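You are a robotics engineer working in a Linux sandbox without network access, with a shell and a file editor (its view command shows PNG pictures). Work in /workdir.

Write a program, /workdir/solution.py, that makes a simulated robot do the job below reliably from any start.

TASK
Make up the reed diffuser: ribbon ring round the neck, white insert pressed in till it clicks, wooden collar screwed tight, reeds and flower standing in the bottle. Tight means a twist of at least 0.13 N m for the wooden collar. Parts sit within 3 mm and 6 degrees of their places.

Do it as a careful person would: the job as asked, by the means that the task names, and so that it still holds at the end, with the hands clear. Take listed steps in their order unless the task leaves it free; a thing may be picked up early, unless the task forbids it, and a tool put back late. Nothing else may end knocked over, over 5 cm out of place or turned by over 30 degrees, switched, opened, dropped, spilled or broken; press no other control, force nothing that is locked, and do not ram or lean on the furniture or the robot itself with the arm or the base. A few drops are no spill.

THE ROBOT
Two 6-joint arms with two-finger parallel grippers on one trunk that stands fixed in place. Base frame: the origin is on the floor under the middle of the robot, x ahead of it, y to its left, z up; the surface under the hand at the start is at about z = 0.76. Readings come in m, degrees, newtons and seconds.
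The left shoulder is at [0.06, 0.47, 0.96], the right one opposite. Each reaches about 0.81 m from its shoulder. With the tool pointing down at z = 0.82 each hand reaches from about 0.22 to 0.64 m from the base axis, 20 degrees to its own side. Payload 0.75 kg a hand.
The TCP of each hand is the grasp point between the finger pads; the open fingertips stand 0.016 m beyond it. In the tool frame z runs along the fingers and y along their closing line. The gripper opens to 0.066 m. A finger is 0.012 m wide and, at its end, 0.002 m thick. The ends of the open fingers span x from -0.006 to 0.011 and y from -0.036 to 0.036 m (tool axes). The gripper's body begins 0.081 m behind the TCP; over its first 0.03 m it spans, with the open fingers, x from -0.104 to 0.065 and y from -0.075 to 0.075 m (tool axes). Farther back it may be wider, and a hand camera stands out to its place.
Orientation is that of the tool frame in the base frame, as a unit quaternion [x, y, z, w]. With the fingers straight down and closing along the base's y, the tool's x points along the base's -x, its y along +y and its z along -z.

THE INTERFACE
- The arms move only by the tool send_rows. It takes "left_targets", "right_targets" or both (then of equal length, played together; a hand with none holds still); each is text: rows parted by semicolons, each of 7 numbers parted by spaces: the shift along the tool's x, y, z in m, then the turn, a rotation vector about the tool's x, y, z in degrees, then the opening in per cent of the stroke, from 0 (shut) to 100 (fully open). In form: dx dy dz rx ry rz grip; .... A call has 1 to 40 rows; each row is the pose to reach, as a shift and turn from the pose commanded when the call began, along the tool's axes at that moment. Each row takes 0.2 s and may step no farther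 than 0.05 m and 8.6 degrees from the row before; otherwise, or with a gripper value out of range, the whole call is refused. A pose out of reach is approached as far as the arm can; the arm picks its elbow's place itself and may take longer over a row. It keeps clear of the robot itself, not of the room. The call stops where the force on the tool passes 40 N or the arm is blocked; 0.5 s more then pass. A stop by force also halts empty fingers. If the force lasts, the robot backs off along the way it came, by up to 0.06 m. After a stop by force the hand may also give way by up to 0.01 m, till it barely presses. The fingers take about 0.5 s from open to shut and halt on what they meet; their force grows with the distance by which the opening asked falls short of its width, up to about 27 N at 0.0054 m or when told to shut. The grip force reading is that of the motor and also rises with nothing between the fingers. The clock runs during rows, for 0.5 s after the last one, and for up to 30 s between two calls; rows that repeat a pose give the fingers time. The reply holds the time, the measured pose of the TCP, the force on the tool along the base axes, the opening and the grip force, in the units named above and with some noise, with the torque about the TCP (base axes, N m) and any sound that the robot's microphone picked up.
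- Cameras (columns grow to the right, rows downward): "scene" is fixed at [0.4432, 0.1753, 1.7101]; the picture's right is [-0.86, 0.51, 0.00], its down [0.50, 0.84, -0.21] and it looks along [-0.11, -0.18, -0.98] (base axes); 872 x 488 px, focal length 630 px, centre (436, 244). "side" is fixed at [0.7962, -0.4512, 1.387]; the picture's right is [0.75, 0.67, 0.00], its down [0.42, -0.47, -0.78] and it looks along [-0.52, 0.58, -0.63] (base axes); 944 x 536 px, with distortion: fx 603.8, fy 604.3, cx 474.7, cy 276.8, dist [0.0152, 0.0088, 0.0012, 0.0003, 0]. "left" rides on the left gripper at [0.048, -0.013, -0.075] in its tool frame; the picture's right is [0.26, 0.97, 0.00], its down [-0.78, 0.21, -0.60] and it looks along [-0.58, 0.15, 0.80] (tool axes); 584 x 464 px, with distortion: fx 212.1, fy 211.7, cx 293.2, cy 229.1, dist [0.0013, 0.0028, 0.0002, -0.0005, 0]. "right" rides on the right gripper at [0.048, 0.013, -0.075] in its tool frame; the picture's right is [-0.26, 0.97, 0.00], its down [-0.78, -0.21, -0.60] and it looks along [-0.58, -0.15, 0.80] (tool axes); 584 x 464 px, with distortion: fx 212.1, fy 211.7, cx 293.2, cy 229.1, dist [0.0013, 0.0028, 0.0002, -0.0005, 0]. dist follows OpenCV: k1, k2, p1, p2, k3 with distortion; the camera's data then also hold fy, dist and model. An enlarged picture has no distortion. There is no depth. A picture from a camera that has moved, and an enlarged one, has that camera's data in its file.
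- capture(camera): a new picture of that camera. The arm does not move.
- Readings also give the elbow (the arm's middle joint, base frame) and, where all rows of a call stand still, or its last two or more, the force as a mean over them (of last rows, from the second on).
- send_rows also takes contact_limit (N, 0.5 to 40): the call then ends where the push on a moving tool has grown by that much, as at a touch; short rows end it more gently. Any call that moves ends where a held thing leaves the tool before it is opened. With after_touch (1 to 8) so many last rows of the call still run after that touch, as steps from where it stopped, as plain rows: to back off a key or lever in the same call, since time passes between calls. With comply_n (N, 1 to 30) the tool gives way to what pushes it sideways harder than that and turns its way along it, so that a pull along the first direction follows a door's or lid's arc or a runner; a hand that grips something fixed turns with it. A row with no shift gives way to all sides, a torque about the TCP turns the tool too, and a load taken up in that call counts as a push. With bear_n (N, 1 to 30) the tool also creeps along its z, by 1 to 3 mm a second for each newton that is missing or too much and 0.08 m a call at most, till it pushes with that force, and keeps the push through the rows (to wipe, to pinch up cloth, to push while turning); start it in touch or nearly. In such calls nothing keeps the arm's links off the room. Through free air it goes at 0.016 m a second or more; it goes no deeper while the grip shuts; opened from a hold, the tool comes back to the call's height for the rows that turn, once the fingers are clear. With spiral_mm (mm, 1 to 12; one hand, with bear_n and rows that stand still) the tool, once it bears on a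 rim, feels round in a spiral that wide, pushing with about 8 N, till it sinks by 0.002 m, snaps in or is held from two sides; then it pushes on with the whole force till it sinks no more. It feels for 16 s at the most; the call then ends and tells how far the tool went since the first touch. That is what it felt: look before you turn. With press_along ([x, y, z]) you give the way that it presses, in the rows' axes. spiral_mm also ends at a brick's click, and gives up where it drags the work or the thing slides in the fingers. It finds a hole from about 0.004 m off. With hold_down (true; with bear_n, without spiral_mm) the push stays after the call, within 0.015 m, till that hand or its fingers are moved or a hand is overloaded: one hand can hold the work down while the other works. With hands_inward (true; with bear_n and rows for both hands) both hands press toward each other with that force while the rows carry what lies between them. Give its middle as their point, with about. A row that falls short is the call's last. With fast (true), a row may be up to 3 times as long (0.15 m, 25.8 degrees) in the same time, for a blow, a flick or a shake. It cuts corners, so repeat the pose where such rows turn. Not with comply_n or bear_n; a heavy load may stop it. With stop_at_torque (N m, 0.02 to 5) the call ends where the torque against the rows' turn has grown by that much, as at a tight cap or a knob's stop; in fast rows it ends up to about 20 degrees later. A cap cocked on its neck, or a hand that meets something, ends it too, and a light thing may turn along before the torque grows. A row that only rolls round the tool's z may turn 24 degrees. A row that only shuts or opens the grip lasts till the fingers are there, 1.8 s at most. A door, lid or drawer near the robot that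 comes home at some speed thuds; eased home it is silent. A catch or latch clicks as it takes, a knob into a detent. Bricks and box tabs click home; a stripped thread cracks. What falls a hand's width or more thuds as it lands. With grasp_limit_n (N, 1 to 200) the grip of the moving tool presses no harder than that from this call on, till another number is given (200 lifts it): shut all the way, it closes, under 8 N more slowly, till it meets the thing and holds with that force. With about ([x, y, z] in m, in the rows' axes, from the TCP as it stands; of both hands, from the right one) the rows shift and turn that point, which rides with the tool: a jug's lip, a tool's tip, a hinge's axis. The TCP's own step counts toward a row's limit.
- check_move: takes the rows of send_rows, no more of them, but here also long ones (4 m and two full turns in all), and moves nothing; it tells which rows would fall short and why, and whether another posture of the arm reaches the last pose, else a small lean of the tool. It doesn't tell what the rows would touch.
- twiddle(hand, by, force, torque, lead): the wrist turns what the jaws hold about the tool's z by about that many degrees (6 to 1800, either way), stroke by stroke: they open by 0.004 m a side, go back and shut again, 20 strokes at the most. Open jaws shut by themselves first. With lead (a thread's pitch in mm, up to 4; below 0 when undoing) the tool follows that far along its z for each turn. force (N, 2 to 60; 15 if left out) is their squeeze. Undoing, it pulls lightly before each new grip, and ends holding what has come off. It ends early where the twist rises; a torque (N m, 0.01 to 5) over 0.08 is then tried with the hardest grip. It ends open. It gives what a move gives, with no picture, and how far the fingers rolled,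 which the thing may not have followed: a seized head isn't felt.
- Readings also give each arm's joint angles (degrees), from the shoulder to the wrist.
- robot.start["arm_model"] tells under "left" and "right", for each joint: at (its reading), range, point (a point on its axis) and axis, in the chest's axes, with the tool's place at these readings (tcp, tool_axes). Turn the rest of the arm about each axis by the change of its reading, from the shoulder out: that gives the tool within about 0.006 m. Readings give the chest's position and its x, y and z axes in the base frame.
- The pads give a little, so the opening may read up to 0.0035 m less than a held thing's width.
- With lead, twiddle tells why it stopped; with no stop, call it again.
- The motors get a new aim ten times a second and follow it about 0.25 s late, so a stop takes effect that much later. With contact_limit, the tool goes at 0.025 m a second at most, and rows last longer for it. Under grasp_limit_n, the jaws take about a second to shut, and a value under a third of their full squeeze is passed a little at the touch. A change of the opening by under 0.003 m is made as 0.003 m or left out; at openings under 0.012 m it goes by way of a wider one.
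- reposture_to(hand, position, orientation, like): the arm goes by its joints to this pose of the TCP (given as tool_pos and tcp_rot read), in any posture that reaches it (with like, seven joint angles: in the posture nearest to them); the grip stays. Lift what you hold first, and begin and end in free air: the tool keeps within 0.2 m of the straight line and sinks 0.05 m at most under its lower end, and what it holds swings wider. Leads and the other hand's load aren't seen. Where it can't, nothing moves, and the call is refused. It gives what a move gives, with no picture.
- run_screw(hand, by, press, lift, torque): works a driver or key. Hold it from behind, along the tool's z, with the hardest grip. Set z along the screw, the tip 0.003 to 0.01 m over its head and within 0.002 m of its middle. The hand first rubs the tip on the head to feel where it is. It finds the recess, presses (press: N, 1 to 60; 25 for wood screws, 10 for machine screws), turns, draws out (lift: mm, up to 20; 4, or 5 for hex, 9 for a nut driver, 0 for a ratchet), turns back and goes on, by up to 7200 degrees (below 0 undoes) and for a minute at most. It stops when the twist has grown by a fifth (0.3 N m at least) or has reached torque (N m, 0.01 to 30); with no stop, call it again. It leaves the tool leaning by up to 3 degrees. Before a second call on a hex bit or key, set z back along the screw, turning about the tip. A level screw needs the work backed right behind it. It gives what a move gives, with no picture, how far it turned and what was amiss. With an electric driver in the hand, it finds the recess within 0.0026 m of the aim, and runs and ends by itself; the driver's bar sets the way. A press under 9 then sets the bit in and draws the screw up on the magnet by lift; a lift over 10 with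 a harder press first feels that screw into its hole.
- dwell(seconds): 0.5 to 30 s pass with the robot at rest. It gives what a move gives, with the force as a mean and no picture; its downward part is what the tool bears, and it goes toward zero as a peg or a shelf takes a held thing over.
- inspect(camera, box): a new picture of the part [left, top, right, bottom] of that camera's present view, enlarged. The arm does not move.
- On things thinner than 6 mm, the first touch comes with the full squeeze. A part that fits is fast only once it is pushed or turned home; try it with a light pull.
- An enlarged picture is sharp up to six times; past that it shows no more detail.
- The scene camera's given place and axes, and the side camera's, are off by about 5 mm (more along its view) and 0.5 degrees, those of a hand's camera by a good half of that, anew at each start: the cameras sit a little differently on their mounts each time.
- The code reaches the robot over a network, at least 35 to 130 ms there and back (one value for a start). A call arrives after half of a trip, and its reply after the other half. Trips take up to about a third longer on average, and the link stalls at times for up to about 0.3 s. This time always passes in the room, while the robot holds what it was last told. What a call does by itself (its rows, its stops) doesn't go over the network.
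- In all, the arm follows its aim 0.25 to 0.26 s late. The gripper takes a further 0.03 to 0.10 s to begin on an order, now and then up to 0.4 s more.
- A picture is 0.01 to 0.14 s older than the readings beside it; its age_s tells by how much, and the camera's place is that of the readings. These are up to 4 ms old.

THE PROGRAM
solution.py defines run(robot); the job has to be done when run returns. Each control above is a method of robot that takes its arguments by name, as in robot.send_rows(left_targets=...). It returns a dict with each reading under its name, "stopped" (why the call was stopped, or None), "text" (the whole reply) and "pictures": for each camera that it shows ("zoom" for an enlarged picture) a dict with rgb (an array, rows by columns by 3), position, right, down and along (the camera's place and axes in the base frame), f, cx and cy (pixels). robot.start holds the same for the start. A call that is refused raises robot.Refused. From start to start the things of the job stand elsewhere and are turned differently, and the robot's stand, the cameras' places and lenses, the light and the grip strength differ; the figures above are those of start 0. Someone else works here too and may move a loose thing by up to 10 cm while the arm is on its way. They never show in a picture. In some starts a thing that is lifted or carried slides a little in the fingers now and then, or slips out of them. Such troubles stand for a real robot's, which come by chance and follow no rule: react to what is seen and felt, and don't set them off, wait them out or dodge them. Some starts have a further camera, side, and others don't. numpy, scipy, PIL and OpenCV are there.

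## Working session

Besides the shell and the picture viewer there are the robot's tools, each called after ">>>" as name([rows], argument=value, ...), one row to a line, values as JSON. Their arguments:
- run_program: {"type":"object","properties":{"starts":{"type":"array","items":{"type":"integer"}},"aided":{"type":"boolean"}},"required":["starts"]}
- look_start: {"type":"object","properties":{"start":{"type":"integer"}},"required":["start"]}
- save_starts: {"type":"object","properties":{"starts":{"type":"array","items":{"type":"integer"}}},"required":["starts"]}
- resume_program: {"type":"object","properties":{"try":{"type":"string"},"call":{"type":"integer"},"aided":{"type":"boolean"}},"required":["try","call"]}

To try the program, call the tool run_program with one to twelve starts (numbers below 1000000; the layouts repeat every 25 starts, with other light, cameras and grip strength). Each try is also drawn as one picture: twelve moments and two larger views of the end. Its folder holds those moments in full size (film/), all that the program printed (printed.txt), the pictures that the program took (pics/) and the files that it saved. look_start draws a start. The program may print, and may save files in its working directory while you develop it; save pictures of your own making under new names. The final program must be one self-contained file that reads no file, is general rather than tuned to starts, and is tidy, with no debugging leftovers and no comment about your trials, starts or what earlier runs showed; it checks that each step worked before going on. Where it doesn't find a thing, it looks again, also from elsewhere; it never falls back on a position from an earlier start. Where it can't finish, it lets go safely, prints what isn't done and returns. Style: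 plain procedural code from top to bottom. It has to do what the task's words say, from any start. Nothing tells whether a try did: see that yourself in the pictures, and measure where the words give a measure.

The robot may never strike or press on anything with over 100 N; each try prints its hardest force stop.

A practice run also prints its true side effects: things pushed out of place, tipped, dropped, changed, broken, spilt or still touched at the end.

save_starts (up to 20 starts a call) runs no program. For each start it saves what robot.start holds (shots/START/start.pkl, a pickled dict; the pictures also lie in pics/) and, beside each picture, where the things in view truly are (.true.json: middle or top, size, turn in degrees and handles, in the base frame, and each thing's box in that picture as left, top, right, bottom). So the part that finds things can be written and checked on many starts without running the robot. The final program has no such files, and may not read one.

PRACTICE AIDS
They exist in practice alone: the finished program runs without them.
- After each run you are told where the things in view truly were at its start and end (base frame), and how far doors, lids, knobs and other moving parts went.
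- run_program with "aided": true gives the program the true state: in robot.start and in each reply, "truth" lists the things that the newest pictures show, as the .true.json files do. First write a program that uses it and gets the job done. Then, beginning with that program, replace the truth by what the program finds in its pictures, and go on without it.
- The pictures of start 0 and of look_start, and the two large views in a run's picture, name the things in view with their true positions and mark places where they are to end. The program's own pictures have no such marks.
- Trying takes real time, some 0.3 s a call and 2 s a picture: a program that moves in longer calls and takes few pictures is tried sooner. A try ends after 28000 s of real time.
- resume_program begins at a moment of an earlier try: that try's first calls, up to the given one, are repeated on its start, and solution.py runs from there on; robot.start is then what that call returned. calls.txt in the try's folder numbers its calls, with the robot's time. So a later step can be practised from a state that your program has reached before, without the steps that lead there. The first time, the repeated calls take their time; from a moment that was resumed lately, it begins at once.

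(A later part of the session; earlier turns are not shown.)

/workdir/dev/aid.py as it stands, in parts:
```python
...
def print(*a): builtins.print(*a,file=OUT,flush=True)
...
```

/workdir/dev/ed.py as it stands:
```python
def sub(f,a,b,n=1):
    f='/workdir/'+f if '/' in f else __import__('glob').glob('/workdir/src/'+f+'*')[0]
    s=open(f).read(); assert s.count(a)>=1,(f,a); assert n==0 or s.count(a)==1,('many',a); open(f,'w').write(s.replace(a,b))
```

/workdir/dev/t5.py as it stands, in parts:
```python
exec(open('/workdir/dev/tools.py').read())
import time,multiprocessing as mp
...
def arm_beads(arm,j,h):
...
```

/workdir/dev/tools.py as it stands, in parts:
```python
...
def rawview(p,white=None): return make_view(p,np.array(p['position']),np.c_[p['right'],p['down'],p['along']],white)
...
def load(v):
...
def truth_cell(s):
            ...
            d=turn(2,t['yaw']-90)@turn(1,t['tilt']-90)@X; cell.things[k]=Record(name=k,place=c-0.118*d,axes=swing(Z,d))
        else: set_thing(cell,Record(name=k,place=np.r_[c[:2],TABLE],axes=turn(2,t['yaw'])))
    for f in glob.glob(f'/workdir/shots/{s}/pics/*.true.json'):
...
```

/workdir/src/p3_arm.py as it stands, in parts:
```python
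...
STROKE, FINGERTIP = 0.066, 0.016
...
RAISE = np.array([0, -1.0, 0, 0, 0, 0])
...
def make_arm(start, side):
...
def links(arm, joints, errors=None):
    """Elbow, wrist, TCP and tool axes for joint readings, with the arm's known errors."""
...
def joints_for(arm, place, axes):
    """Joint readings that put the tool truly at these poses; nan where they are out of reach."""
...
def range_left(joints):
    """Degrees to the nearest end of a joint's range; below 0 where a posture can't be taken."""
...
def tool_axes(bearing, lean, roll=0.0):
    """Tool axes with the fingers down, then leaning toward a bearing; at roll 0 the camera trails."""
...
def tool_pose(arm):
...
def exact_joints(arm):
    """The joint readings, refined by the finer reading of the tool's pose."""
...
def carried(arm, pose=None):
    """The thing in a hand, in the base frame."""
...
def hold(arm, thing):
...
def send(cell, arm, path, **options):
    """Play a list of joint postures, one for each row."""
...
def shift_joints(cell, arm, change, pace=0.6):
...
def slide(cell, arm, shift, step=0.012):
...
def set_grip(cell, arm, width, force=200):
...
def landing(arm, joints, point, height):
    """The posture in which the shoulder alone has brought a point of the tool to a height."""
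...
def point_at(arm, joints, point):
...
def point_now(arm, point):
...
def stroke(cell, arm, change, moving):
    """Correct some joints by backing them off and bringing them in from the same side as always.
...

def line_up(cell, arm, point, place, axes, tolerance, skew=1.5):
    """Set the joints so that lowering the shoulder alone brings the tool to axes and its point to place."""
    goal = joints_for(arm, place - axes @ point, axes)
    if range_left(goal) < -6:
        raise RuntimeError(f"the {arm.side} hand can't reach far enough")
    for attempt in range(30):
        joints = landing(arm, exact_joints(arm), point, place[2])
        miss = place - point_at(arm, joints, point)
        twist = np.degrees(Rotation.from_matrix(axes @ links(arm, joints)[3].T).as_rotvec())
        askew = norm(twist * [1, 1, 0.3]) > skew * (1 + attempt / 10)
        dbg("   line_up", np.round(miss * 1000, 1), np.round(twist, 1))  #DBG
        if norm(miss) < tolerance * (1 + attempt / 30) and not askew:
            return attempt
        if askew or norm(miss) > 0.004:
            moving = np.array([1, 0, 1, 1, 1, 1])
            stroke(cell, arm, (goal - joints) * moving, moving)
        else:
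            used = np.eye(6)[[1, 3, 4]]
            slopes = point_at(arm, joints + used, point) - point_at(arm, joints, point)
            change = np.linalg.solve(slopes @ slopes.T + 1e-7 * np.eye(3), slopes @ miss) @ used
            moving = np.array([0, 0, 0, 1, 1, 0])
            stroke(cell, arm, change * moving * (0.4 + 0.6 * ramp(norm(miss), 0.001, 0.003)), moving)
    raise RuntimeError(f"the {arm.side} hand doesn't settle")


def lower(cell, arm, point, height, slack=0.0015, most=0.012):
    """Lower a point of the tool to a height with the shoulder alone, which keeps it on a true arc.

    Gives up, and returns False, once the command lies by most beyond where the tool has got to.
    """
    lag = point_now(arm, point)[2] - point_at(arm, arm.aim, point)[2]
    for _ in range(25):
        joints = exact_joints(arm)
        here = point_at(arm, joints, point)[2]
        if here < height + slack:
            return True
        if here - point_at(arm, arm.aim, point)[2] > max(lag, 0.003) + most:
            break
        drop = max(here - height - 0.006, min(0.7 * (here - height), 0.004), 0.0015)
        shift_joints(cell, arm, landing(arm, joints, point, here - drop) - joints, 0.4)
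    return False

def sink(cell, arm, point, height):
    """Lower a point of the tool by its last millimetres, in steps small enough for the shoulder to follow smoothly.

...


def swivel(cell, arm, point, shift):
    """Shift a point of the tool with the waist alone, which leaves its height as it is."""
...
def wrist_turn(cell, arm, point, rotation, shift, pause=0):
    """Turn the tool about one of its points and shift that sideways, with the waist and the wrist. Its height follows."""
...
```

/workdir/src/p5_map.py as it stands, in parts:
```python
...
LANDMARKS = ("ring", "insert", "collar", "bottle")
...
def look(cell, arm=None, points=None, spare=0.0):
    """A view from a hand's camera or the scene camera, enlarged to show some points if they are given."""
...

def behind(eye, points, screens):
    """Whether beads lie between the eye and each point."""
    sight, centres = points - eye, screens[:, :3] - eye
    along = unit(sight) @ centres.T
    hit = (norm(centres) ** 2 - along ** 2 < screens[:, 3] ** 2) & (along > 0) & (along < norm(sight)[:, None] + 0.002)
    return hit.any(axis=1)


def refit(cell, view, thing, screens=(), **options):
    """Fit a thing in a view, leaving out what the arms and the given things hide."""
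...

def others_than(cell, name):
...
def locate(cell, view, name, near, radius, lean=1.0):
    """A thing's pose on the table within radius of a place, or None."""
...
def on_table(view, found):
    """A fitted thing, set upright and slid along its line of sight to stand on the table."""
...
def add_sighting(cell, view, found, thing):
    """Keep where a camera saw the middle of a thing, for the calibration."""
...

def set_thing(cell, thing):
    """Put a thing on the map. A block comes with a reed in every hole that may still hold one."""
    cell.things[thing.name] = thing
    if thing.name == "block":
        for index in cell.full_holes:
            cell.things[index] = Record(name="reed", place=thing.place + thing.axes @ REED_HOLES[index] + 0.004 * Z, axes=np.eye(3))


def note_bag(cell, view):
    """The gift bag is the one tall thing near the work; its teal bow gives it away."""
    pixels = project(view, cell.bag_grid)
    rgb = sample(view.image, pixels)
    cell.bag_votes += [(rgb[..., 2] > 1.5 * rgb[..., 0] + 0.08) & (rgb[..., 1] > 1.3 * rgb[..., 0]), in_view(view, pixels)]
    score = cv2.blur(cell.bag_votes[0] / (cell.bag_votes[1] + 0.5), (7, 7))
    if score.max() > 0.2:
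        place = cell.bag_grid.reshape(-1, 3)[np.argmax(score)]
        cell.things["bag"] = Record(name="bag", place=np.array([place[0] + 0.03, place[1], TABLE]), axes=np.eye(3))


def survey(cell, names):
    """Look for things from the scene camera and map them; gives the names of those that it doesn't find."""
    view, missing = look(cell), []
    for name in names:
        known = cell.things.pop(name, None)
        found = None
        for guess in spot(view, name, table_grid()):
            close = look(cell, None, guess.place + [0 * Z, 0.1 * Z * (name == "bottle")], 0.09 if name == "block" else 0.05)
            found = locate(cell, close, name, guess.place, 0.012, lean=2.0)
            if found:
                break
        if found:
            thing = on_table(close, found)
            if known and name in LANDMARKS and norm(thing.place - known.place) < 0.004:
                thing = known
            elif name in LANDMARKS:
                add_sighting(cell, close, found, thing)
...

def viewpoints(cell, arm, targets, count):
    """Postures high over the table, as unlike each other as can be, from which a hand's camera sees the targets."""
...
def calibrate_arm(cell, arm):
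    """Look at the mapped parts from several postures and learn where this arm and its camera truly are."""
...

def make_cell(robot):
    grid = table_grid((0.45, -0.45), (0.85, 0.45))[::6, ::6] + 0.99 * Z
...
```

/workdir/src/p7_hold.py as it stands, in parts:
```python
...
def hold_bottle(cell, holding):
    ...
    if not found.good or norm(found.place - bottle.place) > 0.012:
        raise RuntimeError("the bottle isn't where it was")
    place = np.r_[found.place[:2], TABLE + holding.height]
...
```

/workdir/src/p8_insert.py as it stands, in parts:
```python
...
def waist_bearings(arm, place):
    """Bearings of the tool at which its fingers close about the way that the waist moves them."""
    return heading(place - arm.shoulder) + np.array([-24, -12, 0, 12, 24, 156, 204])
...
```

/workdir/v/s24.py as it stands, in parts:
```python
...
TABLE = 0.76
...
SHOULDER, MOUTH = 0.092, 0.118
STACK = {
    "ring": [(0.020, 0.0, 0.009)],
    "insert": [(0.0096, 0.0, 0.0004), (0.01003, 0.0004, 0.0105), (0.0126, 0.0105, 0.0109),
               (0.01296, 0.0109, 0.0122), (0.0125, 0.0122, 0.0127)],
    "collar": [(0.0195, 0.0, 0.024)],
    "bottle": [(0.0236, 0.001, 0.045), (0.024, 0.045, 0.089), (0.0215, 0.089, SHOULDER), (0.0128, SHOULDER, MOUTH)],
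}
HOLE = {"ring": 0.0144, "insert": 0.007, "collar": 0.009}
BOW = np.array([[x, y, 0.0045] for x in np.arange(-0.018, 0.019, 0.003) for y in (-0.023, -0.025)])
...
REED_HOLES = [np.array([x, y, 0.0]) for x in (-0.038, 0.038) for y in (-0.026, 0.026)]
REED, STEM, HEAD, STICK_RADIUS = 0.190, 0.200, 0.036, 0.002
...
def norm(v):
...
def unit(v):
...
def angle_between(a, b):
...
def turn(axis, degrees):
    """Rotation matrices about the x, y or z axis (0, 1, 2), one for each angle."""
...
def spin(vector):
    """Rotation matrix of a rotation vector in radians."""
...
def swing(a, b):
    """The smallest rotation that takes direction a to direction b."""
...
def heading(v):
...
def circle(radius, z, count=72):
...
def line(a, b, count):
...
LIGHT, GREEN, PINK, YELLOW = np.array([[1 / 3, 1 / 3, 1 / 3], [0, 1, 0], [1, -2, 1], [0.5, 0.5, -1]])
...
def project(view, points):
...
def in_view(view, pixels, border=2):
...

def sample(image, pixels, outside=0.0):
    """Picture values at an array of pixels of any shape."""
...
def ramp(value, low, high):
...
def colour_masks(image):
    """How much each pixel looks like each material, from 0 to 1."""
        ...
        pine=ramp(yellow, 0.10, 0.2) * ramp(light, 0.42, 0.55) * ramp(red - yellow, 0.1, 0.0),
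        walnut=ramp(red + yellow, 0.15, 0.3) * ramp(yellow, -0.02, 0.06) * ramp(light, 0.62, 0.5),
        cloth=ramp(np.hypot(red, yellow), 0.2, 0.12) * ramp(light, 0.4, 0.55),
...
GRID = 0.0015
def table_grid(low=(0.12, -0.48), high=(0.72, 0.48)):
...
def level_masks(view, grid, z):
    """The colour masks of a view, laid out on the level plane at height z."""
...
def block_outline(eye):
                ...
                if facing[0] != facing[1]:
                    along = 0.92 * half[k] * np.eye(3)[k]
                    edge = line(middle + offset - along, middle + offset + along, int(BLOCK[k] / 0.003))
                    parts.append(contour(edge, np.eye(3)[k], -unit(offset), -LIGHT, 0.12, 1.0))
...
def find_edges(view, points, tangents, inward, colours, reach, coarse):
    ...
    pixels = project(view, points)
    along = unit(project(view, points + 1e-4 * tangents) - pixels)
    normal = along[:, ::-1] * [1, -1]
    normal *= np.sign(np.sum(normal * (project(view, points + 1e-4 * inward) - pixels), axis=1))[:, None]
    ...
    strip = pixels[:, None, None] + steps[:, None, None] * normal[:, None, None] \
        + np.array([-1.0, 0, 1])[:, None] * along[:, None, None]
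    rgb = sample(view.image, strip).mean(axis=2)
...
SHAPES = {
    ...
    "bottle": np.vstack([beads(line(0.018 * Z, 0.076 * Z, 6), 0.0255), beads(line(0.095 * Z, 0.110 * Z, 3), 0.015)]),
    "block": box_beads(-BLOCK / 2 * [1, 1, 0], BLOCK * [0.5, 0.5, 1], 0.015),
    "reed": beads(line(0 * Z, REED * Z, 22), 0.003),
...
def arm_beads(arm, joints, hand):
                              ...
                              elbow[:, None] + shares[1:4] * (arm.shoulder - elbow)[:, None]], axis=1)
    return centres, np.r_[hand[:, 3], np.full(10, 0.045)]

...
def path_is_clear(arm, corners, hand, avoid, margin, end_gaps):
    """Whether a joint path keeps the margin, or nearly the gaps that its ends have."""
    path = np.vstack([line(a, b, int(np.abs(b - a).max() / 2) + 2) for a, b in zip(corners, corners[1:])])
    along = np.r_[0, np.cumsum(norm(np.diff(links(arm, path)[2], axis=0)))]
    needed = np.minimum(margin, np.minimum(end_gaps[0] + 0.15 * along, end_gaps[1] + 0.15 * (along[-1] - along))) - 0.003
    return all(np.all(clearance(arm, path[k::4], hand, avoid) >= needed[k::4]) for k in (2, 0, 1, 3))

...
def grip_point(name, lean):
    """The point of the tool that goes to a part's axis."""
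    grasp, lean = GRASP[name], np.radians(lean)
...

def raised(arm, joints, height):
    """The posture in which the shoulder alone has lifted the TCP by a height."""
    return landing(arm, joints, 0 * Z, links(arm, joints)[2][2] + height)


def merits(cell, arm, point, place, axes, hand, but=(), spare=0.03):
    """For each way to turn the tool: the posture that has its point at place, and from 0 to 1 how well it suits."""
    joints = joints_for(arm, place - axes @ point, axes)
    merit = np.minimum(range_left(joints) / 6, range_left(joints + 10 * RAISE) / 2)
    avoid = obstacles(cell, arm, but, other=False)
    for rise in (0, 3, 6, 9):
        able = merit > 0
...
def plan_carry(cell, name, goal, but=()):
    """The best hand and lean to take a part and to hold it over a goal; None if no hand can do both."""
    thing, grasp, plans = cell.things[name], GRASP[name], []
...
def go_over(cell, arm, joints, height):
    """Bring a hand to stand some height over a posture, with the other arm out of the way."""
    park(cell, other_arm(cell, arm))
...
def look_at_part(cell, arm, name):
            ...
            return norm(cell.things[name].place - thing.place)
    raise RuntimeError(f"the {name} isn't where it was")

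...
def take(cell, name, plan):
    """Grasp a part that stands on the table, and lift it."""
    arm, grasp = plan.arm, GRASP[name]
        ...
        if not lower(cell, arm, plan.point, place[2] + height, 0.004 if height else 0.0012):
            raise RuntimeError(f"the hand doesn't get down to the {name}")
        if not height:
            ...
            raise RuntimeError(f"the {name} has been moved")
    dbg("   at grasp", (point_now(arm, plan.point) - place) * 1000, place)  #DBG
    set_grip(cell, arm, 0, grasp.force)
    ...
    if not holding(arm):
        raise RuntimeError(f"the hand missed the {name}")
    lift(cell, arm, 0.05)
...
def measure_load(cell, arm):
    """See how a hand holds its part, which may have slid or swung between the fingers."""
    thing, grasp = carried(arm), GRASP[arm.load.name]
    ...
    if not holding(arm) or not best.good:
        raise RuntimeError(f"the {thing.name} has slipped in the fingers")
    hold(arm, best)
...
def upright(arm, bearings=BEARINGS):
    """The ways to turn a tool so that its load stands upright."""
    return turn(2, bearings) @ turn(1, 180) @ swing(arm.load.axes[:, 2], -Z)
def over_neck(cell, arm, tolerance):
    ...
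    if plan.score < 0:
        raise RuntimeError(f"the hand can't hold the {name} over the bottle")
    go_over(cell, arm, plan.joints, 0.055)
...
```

View /workdir/v/a.png

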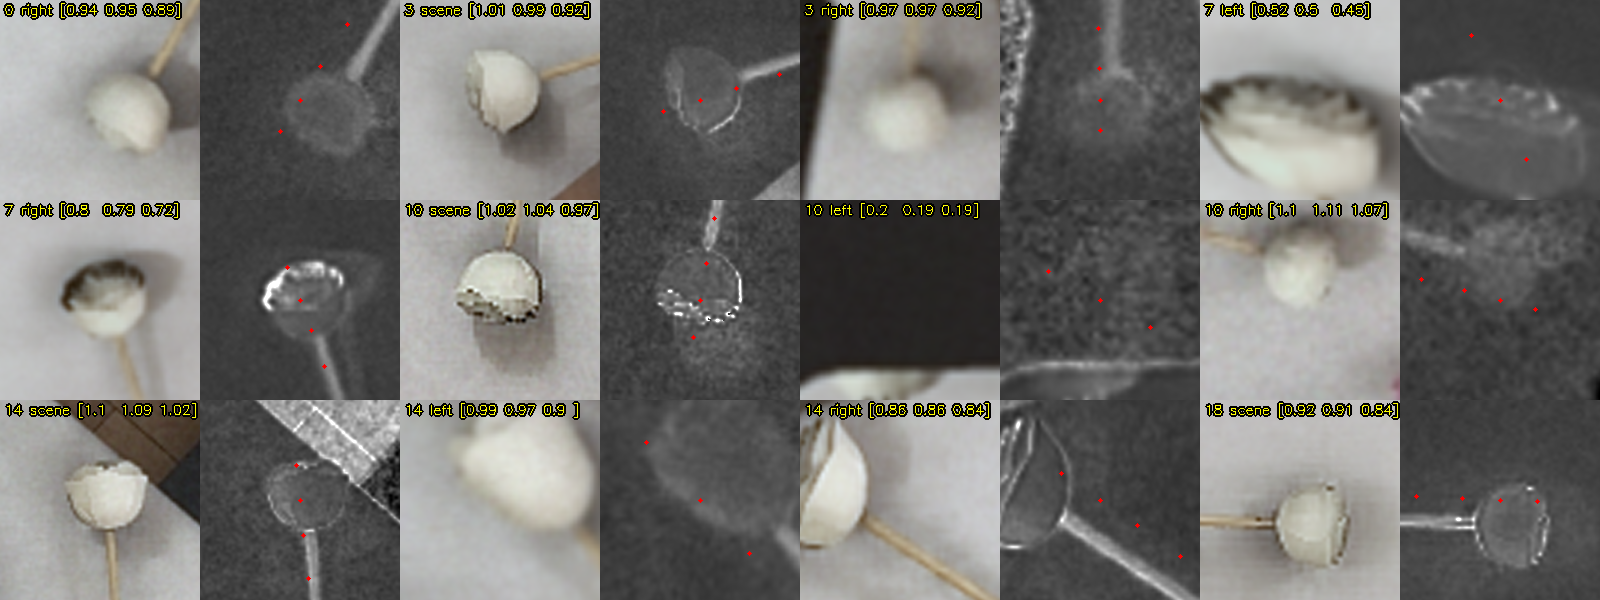

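```bash
cd /workdir; cat > src/p2b_sticks.py <<'E'


# ---------------------------------------------------------------- finding sticks

# A stick's frame has its origin at the tip that goes into the bottle, and its z along the stick.
BARE = {"reed": REED, "flower": STEM}


def stick_at(name, tip, toward):
    return Record(name=name, place=tip, axes=swing(Z, toward - tip))


def along(stick, lengths):
    return stick.place + np.asarray(lengths)[..., None] * stick.axes[:, 2]


def ridges(view, points, shifts):
    """How much it looks as if a stick ran through each point at each sideways shift, from 0 to 1."""
    across = unit(np.cross(points[-1] - points[0], points[0] - view.eye))
    offsets = shifts[:, None] + np.array([-0.0042, -0.0034, -0.0009, 0, 0.0009, 0.0034, 0.0042])
    pixels = project(view, points[:, None, None] + offsets[..., None] * across)
    log = np.log(sample(view.image, pixels) + 0.05)
    middle = log[:, :, 2:5].mean(axis=2)
    one, other = middle - log[:, :, :2].mean(axis=2), middle - log[:, :, 5:].mean(axis=2)
    contrast = np.sum(one * other, axis=-1) / np.maximum(np.maximum(norm(one), norm(other)), 1e-6)
    return across, (0.8 * ramp(contrast, 0.06, 0.25) + 0.2 * ramp(contrast, 0.25, 2)) * in_view(view, pixels).all(axis=2)


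def trace(view, a, b, reach_a, reach_b):
    """The stick that runs near the line from a to b: those ends shifted onto it, and which share of it shows."""
    step, points = 0.0005, line(a, b, 48)
    half = int(max(reach_a, reach_b) / step)
    across, response = ridges(view, points, np.arange(-half, half + 1) * step)
    shown = ~behind(view.eye, points, view.screens) & in_view(view, project(view, points))
    ends = np.stack(np.meshgrid(*[np.arange(-int(r / step), int(r / step) + 1) for r in (reach_a, reach_b)]), -1).reshape(-1, 2)
    columns = np.rint(line(ends[:, 0], ends[:, 1], len(points))).astype(int) + half
    scores = np.take_along_axis(response, columns, axis=1)[shown].sum(axis=0) / max(shown.sum(), 16)
    best = ends[np.argmax(scores * (1 - 0.2 * np.abs(ends).mean(axis=1) / half))]
    weights = np.maximum(scores - 0.85 * scores[np.all(ends == best, axis=1)], 0) * (np.abs(ends - best).max(axis=1) < 6) + 1e-12
    shifts = weights @ ends / weights.sum() * step
    dbg_trace(view, a, b, a + shifts[0] * across, b + shifts[1] * across, scores.max())  #DBG
    return Record(a=a + shifts[0] * across, b=b + shifts[1] * across, match=float(scores[np.all(ends == best, axis=1)][0]))


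def end_shift(view, stick, length, reach):
    """How far along a stick the end of its bare part lies beyond a length."""
    shifts = np.arange(-reach - 0.012, reach + 0.0121, 0.001)
    profile = ridges(view, along(stick, length + shifts), np.array([-0.0007, 0, 0.0007]))[1].max(axis=1)
    return shifts[12 + np.argmax(np.convolve(profile, np.sign(np.arange(-12, 13)), "valid"))]


def at_height(view, point, z):
    return view.eye + (point - view.eye) * (z - view.eye[2]) / (point[2] - view.eye[2])


def spot_sticks(view, name, grid):
    """Likely poses of a stick that lies on the table, best first."""
    masks = level_masks(view, grid, TABLE + (0.010 if name == "flower" else 0.002))
    mask = masks.tan if name == "flower" else masks.dark * ramp(band(masks.cloth, 0.005, 0.010), 0.3, 0.6)
    thin = cv2.GaussianBlur(cv2.morphologyEx(mask, cv2.MORPH_TOPHAT, np.ones((6, 6))), (0, 0), 0.8)
    size, found = int(np.hypot(*thin.shape)), []
    middle = (np.array(thin.shape[::-1]) - 1) / 2
    for degrees in range(180):
        back = turn(2, degrees)[:2, :2]
        warp = np.c_[back, middle - back @ [size / 2, size / 2]]
        score = cv2.blur(cv2.warpAffine(thin, warp, (size, size), flags=cv2.WARP_INVERSE_MAP | cv2.INTER_LINEAR),
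                         (int(BARE[name] / GRID), 1), borderType=cv2.BORDER_CONSTANT)
        _, best, _, where = cv2.minMaxLoc(score)
        found.append((best, grid[0, 0] + np.r_[(warp @ np.r_[where, 1])[::-1] * GRID, TABLE], np.r_[back[::-1, 0], 0]))
    sticks = []
    for score, centre, way in sorted(found, key=lambda each: -each[0]):
        if score > 0.15 and all(abs(way @ stick.axes[:, 2]) < 0.97 for stick in sticks):
            ends = centre + np.array([[-0.5], [0.5]]) * BARE[name] * way + 0.002 * Z
            if name == "flower":
                heads = [np.mean(colour_masks(sample(view.image, project(view, (
                    centre + side * (STEM + HEAD) / 2 * way + np.vstack([circle(r, 0.025, 24) for r in (0.005, 0.012)]))[None]))).cream)
                    for side in (-1, 1)]
                ends = ends[np.argsort(heads)] + [0 * Z, 0.017 * Z]
            sticks.append(stick_at(name, *ends))
    return sticks[:3]


def refit_stick(view, stick, reach):
    """Refine the pose of a stick that lies on the table; None if it isn't there."""
    length = BARE[stick.name]
    a, b = along(stick, [0, length])
    seen = trace(view, a, b, 2 * reach, reach)
    if seen.match < 0.4:
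        return None
    stick = stick_at(stick.name, at_height(view, seen.a, a[2]), at_height(view, seen.b, b[2]))
    stick.place = b + (at_height(view, seen.b, b[2]) - b) - length * stick.axes[:, 2]
    stick.place = along(stick, end_shift(view, stick, length, reach))
    return stick
E
python - <<'E'
exec(open('/workdir/dev/ed.py').read())
sub('p2b',"    stick.place = b + (at_height(view, seen.b, b[2]) - b) - length * stick.axes[:, 2]\n","    stick.place = at_height(view, seen.b, b[2]) - length * stick.axes[:, 2]\n")
sub('p2_',"""        walnut=ramp(""","""        tan=ramp(yellow, 0.07, 0.16) * ramp(light, 0.42, 0.55) * ramp(red - yellow, 0.15, 0.05),
        cream=ramp(yellow, 0.02, 0.05) * ramp(yellow, 0.2, 0.14) * ramp(light, 0.6, 0.8),
        walnut=ramp(""")
s=open('/workdir/src/p5_map.py').read()
i=s.index('def behind('); j=s.index('def refit(')
beh=s[i:j]; open('/workdir/src/p5_map.py','w').write(s[:i]+s[j:])
sub('p2_',"def sample(image",beh+"def sample(image")
open('/workdir/dev/dbg.py','a').write('''def dbg_trace(v,a,b,a2,b2,m):
    if hasattr(v,'fits'): P=project(v,np.array([a,b,a2,b2])); v.fits.append(dict(name='stick%d'%len(v.fits),match=float(m),debug=(P,P,[0,0,1,1],[1,1,1,1])))
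''')
open('/workdir/dev/tools.py','a').write('''def dbg_trace(*a): pass
def dbg(*a): pass
''')
E
ls src; cat > dev/t6.py <<'E'
exec(open('/workdir/dev/tools.py').read())
import time
for s in range(20):
    cell=truth_cell(s); f=cell.things['flower']; v=rawview(cell.robot.start['pictures']['scene']); v.screens=np.vstack([arm_now(a,np.delete(cell.robot.start[a.side+'_joint angles'],2)) for a in cell.arms])
    t=time.time(); G=spot_sticks(v,'flower',table_grid((0.1,-0.52),(0.8,0.48))); t=time.time()-t; R=spot_sticks(v,'reed',table_grid())
    o=[]
    for g in G:
        r=refit_stick(v,g,0.015); e=lambda k:((along(k,0.2)-along(f,0.2))@np.c_[f.axes[:,2],np.cross(Z,f.axes[:,2])]*1000).round().tolist()+[round(angle_between(k.axes[:,2],f.axes[:,2]))]
        o.append((e(g),r and e(r)))
    print(s,'%.1f'%t,o,len(R),[refit_stick(v,g,0.015) is not None for g in R])
E
python dev/t6.py
```

```text
p1_base.py
p2_vision.py
p2b_sticks.py
p3_arm.py
p4_plan.py
p5_map.py
p6_parts.py
p7_hold.py
p8_insert.py
0 1.0 [([7.0, -17.0, 3], [-7.0, -14.0, 4]), ([-124.0, -140.0, 139], [-113.0, -151.0, 137]), ([-442.0, 359.0, 53], None)] 3 [False, False, False]
1 0.9 [([-8.0, -1.0, 2], [-8.0, -3.0, 1]), ([-302.0, 130.0, 99], [-303.0, 115.0, 99]), ([-178.0, -526.0, 30], None)] 3 [True, False, False]
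2 0.7 [([-0.0, -1.0, 1], [4.0, 0.0, 1]), ([154.0, 175.0, 78], None), ([-51.0, 5.0, 163], None)] 3 [False, False, False]
3 0.6 [([-4.0, -7.0, 3], [-8.0, -3.0, 1]), ([-474.0, 593.0, 109], None), ([-156.0, 522.0, 20], None)] 3 [False, False, False]
4 0.6 [([5.0, 2.0, 2], [2.0, 4.0, 2]), ([31.0, -227.0, 12], None), ([105.0, -309.0, 93], None)] 3 [True, False, False]
5 0.7 [([-13.0, -2.0, 2], [-8.0, -2.0, 2]), ([129.0, 221.0, 29], None)] 3 [True, False, False]
6 0.7 [([-1.0, -4.0, 0], None)] 3 [False, False, False]
7 0.7 [([7.0, 3.0, 1], None), ([65.0, -565.0, 126], None), ([-72.0, -684.0, 92], [-67.0, -670.0, 90])] 3 [True, False, False]
8 0.6 [([2.0, 7.0, 1], None), ([67.0, -580.0, 134], None), ([322.0, -233.0, 133], None)] 3 [True, False, False]
9 0.7 [([-7.0, -2.0, 1], None)] 3 [True, False, True]
10 0.8 [([-7.0, -4.0, 3], None), ([281.0, 317.0, 82], None)] 3 [False, False, False]
11 0.7 [([-2.0, -8.0, 0], None), ([131.0, 671.0, 62], [133.0, 679.0, 61]), ([211.0, 414.0, 150], None)] 3 [False, False, False]
12 1.0 [([-1.0, 6.0, 2], None), ([37.0, -685.0, 93], None)] 3 [False, False, False]
13 0.8 [([1.0, -6.0, 1], [-1.0, -6.0, 1]), ([-664.0, 311.0, 118], None), ([-480.0, 402.0, 78], None)] 3 [False, False, False]
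14 0.8 [([3.0, -2.0, 2], [4.0, -3.0, 3]), ([-357.0, -182.0, 130], None), ([-250.0, -282.0, 57], None)] 3 [False, False, False]
15 0.8 [([1.0, -1.0, 0], [5.0, 5.0, 2]), ([166.0, 229.0, 15], [164.0, 216.0, 15]), ([55.0, 211.0, 29], None)] 3 [False, True, False]
16 0.7 [([-8.0, -10.0, 2], None), ([53.0, 17.0, 18], None)] 3 [False, False, False]
17 0.7 [([-71.0, -6.0, 0], None), ([-263.0, 747.0, 109], [-266.0, 737.0, 111])] 3 [False, False, True]
18 0.7 [([4.0, -13.0, 0], [9.0, -13.0, 1]), ([208.0, 86.0, 102], [202.0, 92.0, 104]), ([-22.0, 310.0, 163], [-24.0, 313.0, 163])] 3 [False, True, False]
19 0.8 [([7.0, 5.0, 0], [9.0, 5.0, 0]), ([-224.0, 279.0, 17], None), ([428.0, 110.0, 105], None)] 3 [False, False, False]
```

```bash
cd /workdir; python - <<'E'
exec(open('/workdir/dev/tools.py').read())
ims=[]
for s in (7,10,12,14):
    cell=truth_cell(s); v=rawview(cell.robot.start['pictures']['scene']); v.screens=beads(-Z,0)
    g=spot_sticks(v,'flower',table_grid((0.1,-0.52),(0.8,0.48)))[0]; a,b=along(g,[0,0.2])
    print(s,trace(v,a,b,0.03,0.015).match)
    ac,r=ridges(v,line(a,b,48),np.arange(-30,31)*0.0005); k=r.sum(0).argmax()
    P=project(v,line(a,b,48)[24]+np.arange(k-42,k-17,2)[:,None]*0.0005*ac); print(np.log(sample(v.image,P[None])[0]+0.05).T.round(2)); print(r.max(1).round(1))
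E
```

```text
7 0.29603246847788495
[[-0.08 -0.1  -0.13 -0.08 -0.02 -0.03 -0.06 -0.06 -0.05 -0.04 -0.03 -0.03 -0.03]
 [-0.12 -0.16 -0.21 -0.17 -0.1  -0.11 -0.14 -0.11 -0.09 -0.06 -0.04 -0.04 -0.04]
 [-0.16 -0.23 -0.34 -0.3  -0.22 -0.23 -0.25 -0.19 -0.14 -0.09 -0.06 -0.04 -0.03]]
[0.  0.8 0.8 0.8 0.8 0.8 0.8 0.8 0.8 0.8 0.8 0.7 0.4 0.4 0.  0.  0.1 0.1 0.1 0.  0.1 0.4 0.5 0.3 0.2 0.1 0.1 0.1 0.1 0.  0.1 0.1 0.1 0.4 0.8 0.8 0.7 0.2 0.3 0.2 0.4 0.2 0.1 0.2 0.4 0.8 0.8 0.1]
10 0.38016219933827716
[[-0.05 -0.19 -0.02  0.02 -0.1  -0.2  -0.26 -0.25 -0.23 -0.2  -0.18 -0.12 -0.03]
 [-0.08 -0.27 -0.09 -0.05 -0.19 -0.28 -0.31 -0.26 -0.22 -0.19 -0.17 -0.1  -0.01]
 [-0.17 -0.49 -0.28 -0.24 -0.4  -0.44 -0.4  -0.3  -0.25 -0.22 -0.2  -0.12 -0.  ]]
[0.8 0.8 0.9 0.8 0.7 0.5 0.7 0.8 0.8 0.8 0.7 0.8 0.5 0.8 0.8 0.8 0.8 0.8 0.7 0.8 0.2 0.8 0.6 0.8 0.6 0.7 0.2 0.6 0.  0.5 0.5 0.2 0.6 0.3 0.6 0.1 0.  0.  0.2 0.  0.5 0.  0.2 0.  0.2 0.4 0.4 0.4]
12 0.27680206298828125
[[-1.62 -1.63 -1.64 -1.65 -1.66 -1.67 -1.68 -1.69 -1.71 -1.72 -1.73 -1.74 -1.74]
 [-1.69 -1.69 -1.68 -1.66 -1.67 -1.69 -1.72 -1.75 -1.76 -1.76 -1.78 -1.8  -1.8 ]
 [-1.74 -1.74 -1.74 -1.74 -1.74 -1.74 -1.76 -1.8  -1.85 -1.85 -1.87 -1.89 -1.89]]
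[0.  0.5 0.8 0.8 0.7 0.8 0.8 0.6 0.3 0.8 0.8 0.7 0.5 0.2 0.4 0.3 0.5 0.2 0.4 0.6 0.2 0.8 0.3 0.  0.3 0.4 0.9 0.5 0.6 0.8 0.8 0.8 0.2 0.8 0.2 0.8 0.8 0.8 0.8 0.  0.  0.4 0.8 0.9 0.8 0.9 0.8 0.8]
14 0.40571002165476483
[[-0.1  -0.1  -0.08  0.01  0.01 -0.07 -0.1  -0.08 -0.05 -0.05 -0.05 -0.06 -0.05]
 [-0.12 -0.15 -0.16 -0.07 -0.08 -0.18 -0.16 -0.1  -0.04 -0.04 -0.05 -0.07 -0.07]
 [-0.16 -0.23 -0.3  -0.22 -0.25 -0.37 -0.3  -0.19 -0.08 -0.06 -0.06 -0.07 -0.08]]
[0.8 0.8 0.8 0.8 0.8 0.8 0.8 0.8 0.5 0.5 0.4 0.7 0.8 0.7 0.3 0.5 0.5 0.7 0.7 0.6 0.4 0.5 0.5 0.3 0.2 0.1 0.2 0.1 0.3 0.2 0.3 0.  0.3 0.3 0.1 0.1 0.5 0.6 0.6 0.6 0.4 0.4 0.4 0.2 0.5 0.8 0.8 0.8]
```

```bash
cd /workdir; python - <<'E'
exec(open('/workdir/dev/ed.py').read())
sub('p2b','''BARE = {"reed": REED, "flower": STEM}
''','''BARE = {"reed": REED, "flower": STEM}
# Mixes of log colours in which a stick stands out: browner than its background, or else darker or lighter.
STANDS_OUT = {"reed": np.array([X - Z, -0.5 * LIGHT]), "flower": np.array([X - Z, 0.5 * LIGHT])}
''')
sub('p2b',"def ridges(view, points, shifts):","def ridges(view, name, points, shifts):")
sub('p2b','''    log = np.log(sample(view.image, pixels) + 0.05)
    middle = log[:, :, 2:5].mean(axis=2)
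    one, other = middle - log[:, :, :2].mean(axis=2), middle - log[:, :, 5:].mean(axis=2)
    contrast = np.sum(one * other, axis=-1) / np.maximum(np.maximum(norm(one), norm(other)), 1e-6)
    return across, (0.8 * ramp(contrast, 0.06, 0.25) + 0.2 * ramp(contrast, 0.25, 2))''','''    value = np.log(sample(view.image, pixels) + 0.05) @ STANDS_OUT[name].T
    contrast = (value[:, :, 2:5].mean(axis=2) - np.maximum(value[:, :, :2].mean(axis=2), value[:, :, 5:].mean(axis=2))).max(axis=-1)
    return across, (0.8 * ramp(contrast, 0.035, 0.15) + 0.2 * ramp(contrast, 0.15, 1))''')
sub('p2b',"def trace(view, a, b,","def trace(view, name, a, b,")
sub('p2b',"ridges(view, points, np.ar","ridges(view, name, points, np.ar")
sub('p2b',"ridges(view, along(","ridges(view, stick.name, along(")
sub('p2b',"seen = trace(view, a, b,","seen = trace(view, stick.name, a, b,")
E
python dev/t6.py | cut -c1-170
```

```text
0 2.1 [([7.0, -17.0, 3], [-1.0, -14.0, 3]), ([-124.0, -140.0, 139], [-113.0, -150.0, 137]), ([-442.0, 359.0, 53], None)] 3 [False, False, False]
1 1.4 [([-8.0, -1.0, 2], [-8.0, -3.0, 1]), ([-302.0, 130.0, 99], [-304.0, 123.0, 99]), ([-178.0, -526.0, 30], None)] 3 [False, False, False]
2 2.0 [([-0.0, -1.0, 1], [-0.0, 0.0, 1]), ([154.0, 175.0, 78], None), ([-51.0, 5.0, 163], None)] 3 [True, False, False]
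3 2.3 [([-4.0, -7.0, 3], [-4.0, -4.0, 2]), ([-474.0, 593.0, 109], None), ([-156.0, 522.0, 20], None)] 3 [False, False, False]
4 1.5 [([5.0, 2.0, 2], [2.0, 3.0, 2]), ([31.0, -227.0, 12], None), ([105.0, -309.0, 93], None)] 3 [True, False, False]
5 2.0 [([-13.0, -2.0, 2], [-11.0, -1.0, 2]), ([129.0, 221.0, 29], None)] 3 [False, False, False]
6 2.6 [([-1.0, -4.0, 0], [-0.0, -3.0, 0])] 3 [False, False, False]
7 2.3 [([7.0, 3.0, 1], [5.0, -0.0, 1]), ([65.0, -565.0, 126], None), ([-72.0, -684.0, 92], None)] 3 [False, False, False]
8 2.2 [([2.0, 7.0, 1], [2.0, 6.0, 1]), ([67.0, -580.0, 134], None), ([322.0, -233.0, 133], None)] 3 [False, False, False]
9 1.9 [([-7.0, -2.0, 1], [-5.0, -2.0, 1])] 3 [False, False, True]
10 1.3 [([-7.0, -4.0, 3], [-7.0, -1.0, 1]), ([281.0, 317.0, 82], None)] 3 [False, False, False]
11 1.7 [([-2.0, -8.0, 0], [-3.0, -7.0, 1]), ([131.0, 671.0, 62], [133.0, 678.0, 61]), ([211.0, 414.0, 150], None)] 3 [False, False, False]
12 1.8 [([-1.0, 6.0, 2], [-5.0, 5.0, 1]), ([37.0, -685.0, 93], [40.0, -677.0, 93])] 3 [True, False, False]
13 1.9 [([1.0, -6.0, 1], [-1.0, -6.0, 1]), ([-664.0, 311.0, 118], None), ([-480.0, 402.0, 78], None)] 3 [False, False, False]
14 2.2 [([3.0, -2.0, 2], [2.0, -3.0, 2]), ([-357.0, -182.0, 130], None), ([-250.0, -282.0, 57], None)] 3 [True, False, False]
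15 2.1 [([1.0, -1.0, 0], [4.0, 2.0, 2]), ([166.0, 229.0, 15], None), ([55.0, 211.0, 29], None)] 3 [False, True, False]
16 1.4 [([-8.0, -10.0, 2], [8.0, -6.0, 0]), ([53.0, 17.0, 18], None)] 3 [False, False, False]
17 2.0 [([-71.0, -6.0, 0], None), ([-263.0, 747.0, 109], None)] 3 [False, False, True]
18 1.6 [([4.0, -13.0, 0], [-9.0, -12.0, 1]), ([208.0, 86.0, 102], None), ([-22.0, 310.0, 163], [-24.0, 313.0, 163])] 3 [False, False, False]
19 1.5 [([7.0, 5.0, 0], [7.0, 5.0, 0]), ([-224.0, 279.0, 17], None), ([428.0, 110.0, 105], None)] 3 [False, False, False]
```

```bash
cd /workdir; python - <<'E'
exec(open('/workdir/dev/ed.py').read())
s=open('src/p3_arm.py').read()
i=s.index('def line_up('); j=s.index('def sink(')
s=s[:i]+'''def line_up(cell, arm, point, place, axes, tolerance, skew=1.5):
    """Set the joints so that lowering the shoulder alone brings the tool to axes and its point to place."""
    goal, hover = joints_for(arm, place - axes @ point, axes), point_now(arm, point)[2]
    if range_left(goal) < -6:
        raise RuntimeError(f"the {arm.side} hand can't reach far enough")
    for attempt in range(30):
        now = exact_joints(arm)
        joints = landing(arm, now, point, place[2])
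        miss = place - point_at(arm, joints, point)
        twist = np.degrees(Rotation.from_matrix(axes @ links(arm, joints)[3].T).as_rotvec())
        askew = norm(twist * [1, 1, 0.3]) > skew * (1 + attempt / 10)
        dbg("   line_up", np.round(miss * 1000, 1), np.round(twist, 1))  #DBG
        if norm(miss) < tolerance * (1 + attempt / 30) and not askew:
            return
        if askew or norm(miss) > 0.004:
            moving = np.array([1, 0, 1, 1, 1, 1])
            after = now + (goal - joints) * moving
            if point_at(arm, after, point)[2] < hover - 0.002:
                after, moving[1] = landing(arm, after, point, hover), 1
            stroke(cell, arm, after - now, moving)
        else:
            used = np.eye(6)[[1, 3, 4]]
            slopes = point_at(arm, joints + used, point) - point_at(arm, joints, point)
            change = np.linalg.solve(slopes @ slopes.T + 1e-7 * np.eye(3), slopes @ miss) @ used
            moving = np.array([0, 0, 0, 1, 1, 0])
            stroke(cell, arm, change * moving * (0.4 + 0.6 * ramp(norm(miss), 0.001, 0.003)), moving)
    raise RuntimeError(f"the {arm.side} hand doesn't settle")


def lower(cell, arm, point, height, slack=0.0015):
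    """Lower a point of the tool to a height with the shoulder alone, which keeps it on a true arc.

    The shoulder sags below its aim by the same angle all the way, until something bears the hand;
    then it eases off. Gives by how much the point has stayed too high.
    """
    joints = exact_joints(arm)
    free = (joints - arm.aim)[1] - 1.5
    for _ in range(25):
        here = point_at(arm, joints, point)[2]
        if here < height + slack:
            break
        drop = max(0.9 * (here - height) - 0.005, min(0.7 * (here - height), 0.004), 0.0015)
        change = landing(arm, joints, point, here - drop) - joints
        shift_joints(cell, arm, change, 0.4)
        before, joints = joints, exact_joints(arm)
        sag = (joints - arm.aim)[1]
        if (joints - before)[1] > 0.6 * change[1]:
            free = max(free, sag)
        if sag < free - 1.2:
            dbg("   borne", round(free, 2), round(sag, 2), round((point_at(arm, joints, point)[2] - height) * 1000, 1))  #DBG
            shift_joints(cell, arm, RAISE * (free - sag + 0.2))
            break
    return point_at(arm, joints, point)[2] - height


'''+s[j:]
s+='''

def raised(arm, joints, height):
    """The posture in which the shoulder alone has lifted the TCP by a height."""
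    return landing(arm, joints, 0 * Z, links(arm, joints)[2][2] + height)


def lift(cell, arm, height):
    joints = exact_joints(arm)
    shift_joints(cell, arm, raised(arm, joints, height + 0.015) - joints, 0.6)
'''
open('src/p3_arm.py','w').write(s)
sub('p4',"return centres, np.r_[hand[:, 3], np.full(10, 0.045)]","return centres, np.r_[hand[:, 3], np.full(7, 0.036), np.full(3, 0.045)]")
sub('p4','''    along = np.r_[0, np.cumsum(norm(np.diff(links(arm, path)[2], axis=0)))]
    needed = np.minimum(margin, np.minimum(end_gaps[0] + 0.15 * along, end_gaps[1] + 0.15 * (along[-1] - along))) - 0.003
''','''    places, axes = links(arm, path)[2:]
    if arm.load and arm.load.name == "bottle" and angle_between(axes @ arm.load.axes[:, 2], Z).max() > 12:
        return False
    gone = np.r_[0, np.cumsum(norm(np.diff(places, axis=0)))]
    needed = np.minimum(margin, np.minimum(end_gaps[0] + 0.15 * gone, end_gaps[1] + 0.15 * (gone[-1] - gone))) - 0.003
''')
sub('p4','''or nearly the gaps that its ends have."""''','''or nearly the gaps that its ends have, and a carried bottle upright."""''')
sub('p2_','''    along = unit(sight) @ centres.T
    hit = (norm(centres) ** 2 - along ** 2 < screens[:, 3] ** 2) & (along > 0) & (along < norm(sight)[:, None] + 0.002)''','''    depth = unit(sight) @ centres.T
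    hit = (norm(centres) ** 2 - depth ** 2 < screens[:, 3] ** 2) & (depth > 0) & (depth < norm(sight)[:, None] + 0.002)''')
sub('p2_',"    along = unit(project(view, points + 1e-4 * tangents) - pixels)\n    normal = along[:, ::-1]","    tangent = unit(project(view, points + 1e-4 * tangents) - pixels)\n    normal = tangent[:, ::-1]")
sub('p2_',"[:, None] * along[:, None, None]","[:, None] * tangent[:, None, None]")
sub('p2_',"""along = 0.92 * half[k] * np.eye(3)[k]
                    edge = line(middle + offset - along, middle + offset + along,""","""extent = 0.92 * half[k] * np.eye(3)[k]
                    edge = line(middle + offset - extent, middle + offset + extent,""")

# ---- map
s=open('src/p5_map.py').read()
i=s.index('def set_thing('); j=s.index('def note_bag(')
s=s[:i]+'''def set_thing(cell, thing):
    """Put a thing on the map. The bottle takes along what is fitted to it, and the block the reeds in its holes."""
    cell.things[thing.name] = thing
    if thing.name == "bottle":
        for name in cell.fitted:
            cell.things[name] = Record(name=name, place=thing.place + SEAT[name] * Z, axes=np.eye(3))
    if thing.name == "block":
        for index, hole in enumerate(REED_HOLES):
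            cell.things.pop(index, None)
            if index in thing.full:
                cell.things[index] = Record(name="reed", place=thing.place + thing.axes @ hole + 0.004 * Z, axes=np.eye(3))


def full_holes(cell, view, block):
    """The holes of the block in which a reed stands, or may stand unseen."""
    full = []
    for index, hole in enumerate(REED_HOLES):
        a, b = block.place + block.axes @ hole + np.outer([0.05, REED], Z)
        points = line(a, b, 12)
        shown = ~behind(view.eye, points, view.screens) & in_view(view, project(view, points))
        if shown.mean() < 0.5 or trace(view, "reed", a, b, 0.003, 0.006).match > 0.3:
            full.append(index)
    return full


def locate_stick(cell, arm, view, name):
    """A stick that lies on the table, sought in a wide view and checked in an enlarged one; None if there is none."""
    for guess in spot_sticks(view, name, table_grid((0.1, -0.52), (0.8, 0.48))):
        found = refit_stick(look(cell, arm, along(guess, [0, STEM + HEAD]), 0.035), guess, 0.015)
        if found:
            return found
    return None


'''+s[j:]
i=s.index('def survey('); j=s.index('def viewpoints(')
s=s[:i]+'''def survey(cell, names, arm=None):
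    """Look for things all over the table, from the scene camera or a hand's, and map them. Gives those not found."""
    view, missing = look(cell, arm), []
    for name in names:
        known, found = cell.things.pop(name, None), None
        if name in BARE:
            found = locate_stick(cell, arm, view, name)
        for guess in spot(view, name, table_grid()) if name not in BARE else ():
            top = {"bottle": 0.1, "block": REED}.get(name, 0) * Z
            close = look(cell, arm, guess.place + [0 * Z, top], 0.09 if name == "block" else 0.05)
            seen = locate(cell, close, name, guess.place, 0.012, lean=2.0)
            if seen:
                found = on_table(close, seen)
                if name == "block":
                    found.full = full_holes(cell, close, found)
                elif known and norm(found.place - known.place) < 0.003:
                    found = known
                elif not cell.calibrated:
                    add_sighting(cell, close, seen, found)
                break
        if found:
            set_thing(cell, found)
        else:
            missing.append(name)
        dbg("   survey", name, found and found.place, found and getattr(found, "full", ""))  #DBG
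    return missing


'''+s[j:]
i=s.index('def make_cell(')
s=s[:i]+'''def search(cell, names):
    """Map things afresh: from the scene camera, and what that doesn't find from the hands' cameras. Gives the lost ones."""
    for arm in cell.arms:
        park(cell, arm)
    missing = survey(cell, names)
    for arm in [arm for arm in cell.arms if arm.load is None]:
        targets = np.array([[x, y * np.sign(arm.shoulder[1]), TABLE] for x in (0.3, 0.5) for y in (0, 0.25)])
        for joints in viewpoints(cell, arm, targets, 3) if missing else ():
            if missing:
                travel(cell, arm, joints, margin=0.05)
                missing = survey(cell, missing, arm)
        park(cell, arm)
    return missing


def make_cell(robot):
    grid = table_grid((0.45, -0.45), (0.85, 0.45))[::6, ::6] + 0.99 * Z
    return Record(robot=robot, cameras=robot.start["pictures"], arms=[make_arm(robot.start, side) for side in ("left", "right")],
                  random=np.random.default_rng(0), things={}, fitted=[], sightings=[], scene_errors=np.zeros(6),
                  calibrated=False, bag_grid=grid, bag_votes=np.zeros((2,) + grid.shape[:2]))


def get_ready(cell):
    """Clear the scene camera's view, calibrate both arms and map the table."""
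    for arm in cell.arms:
        slide(cell, arm, max(1.12 - arm.read_place[2], 0) * Z, 0.03)
        travel(cell, arm, rest_posture(arm))
    note_bag(cell, look(cell))
    survey(cell, LANDMARKS + ("block",))
    for arm in cell.arms:
        calibrate_arm(cell, arm)
    cell.calibrated = True
    search(cell, LANDMARKS + ("block", "flower"))
'''
open('src/p5_map.py','w').write(s)
sub('p1','''HOLE = {''','''SEAT = {"ring": 0.0915, "insert": 0.1078, "collar": 0.106}
HOLE = {''')
E
cat > src/p6_parts.py <<'E'


# ---------------------------------------------------------------- taking and setting down the round parts

# How each part is held: its width, the grip force, the height on it where the pads' middle line
# crosses its axis, and the height of the fingers' lowest corner.
GRASP = {"ring": Record(width=0.040, force=12, height=0.007, floor=0.002),
         "insert": Record(width=0.026, force=200, height=0.012, floor=0.005),
         "collar": Record(width=0.039, force=200, height=0.016, floor=0.006),
         "bottle": Record(width=0.026, force=200, height=0.111, floor=0.103)}
BEARINGS = np.arange(0, 360, 15.0)
ON_BOTTLE = ("bottle", "ring", "insert", "collar")


def grip_point(name, lean):
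    """The point of the tool that goes to a part's axis."""
    grasp, lean = GRASP[name], np.radians(lean)
    return (FINGERTIP - (grasp.height - grasp.floor - 0.006 * np.sin(lean)) / np.cos(lean)) * Z


def bottle_parts(cell):
    return ("bottle", *cell.fitted)


def merits(cell, arm, point, place, axes, hand, but=(), spare=0.03):
    """For each way to turn the tool: the posture that has its point at place, and from 0 to 1 how well it suits."""
    joints = joints_for(arm, place - axes @ point, axes)
    merit = np.minimum(range_left(joints) / 6, range_left(joints + 10 * RAISE) / 2)
    avoid = obstacles(cell, arm, but, other=False)
    for rise in (0, 3, 6, 9):
        able = merit > 0
        gap = clearance(arm, joints[able] + rise * RAISE, hand, avoid, spare)
        merit[able] = np.minimum(merit[able], (gap - 0.002) / 0.016)
    return joints, np.minimum(merit, 1)


def awkwardness(joints):
    return 0.0015 * np.abs(joints[..., 3]) + 0.0005 * np.abs(joints[..., 5])


def best_pose(cell, arm, point, place, axes, hand, but=(), allowed=True):
    """The best of the ways to turn the tool; its score is below 0 if none will do."""
    joints, merit = merits(cell, arm, point, place, axes, hand, but)
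    score = np.where((merit > 0) & allowed, 1 + merit - awkwardness(joints), -9)
    best = np.argmax(score)
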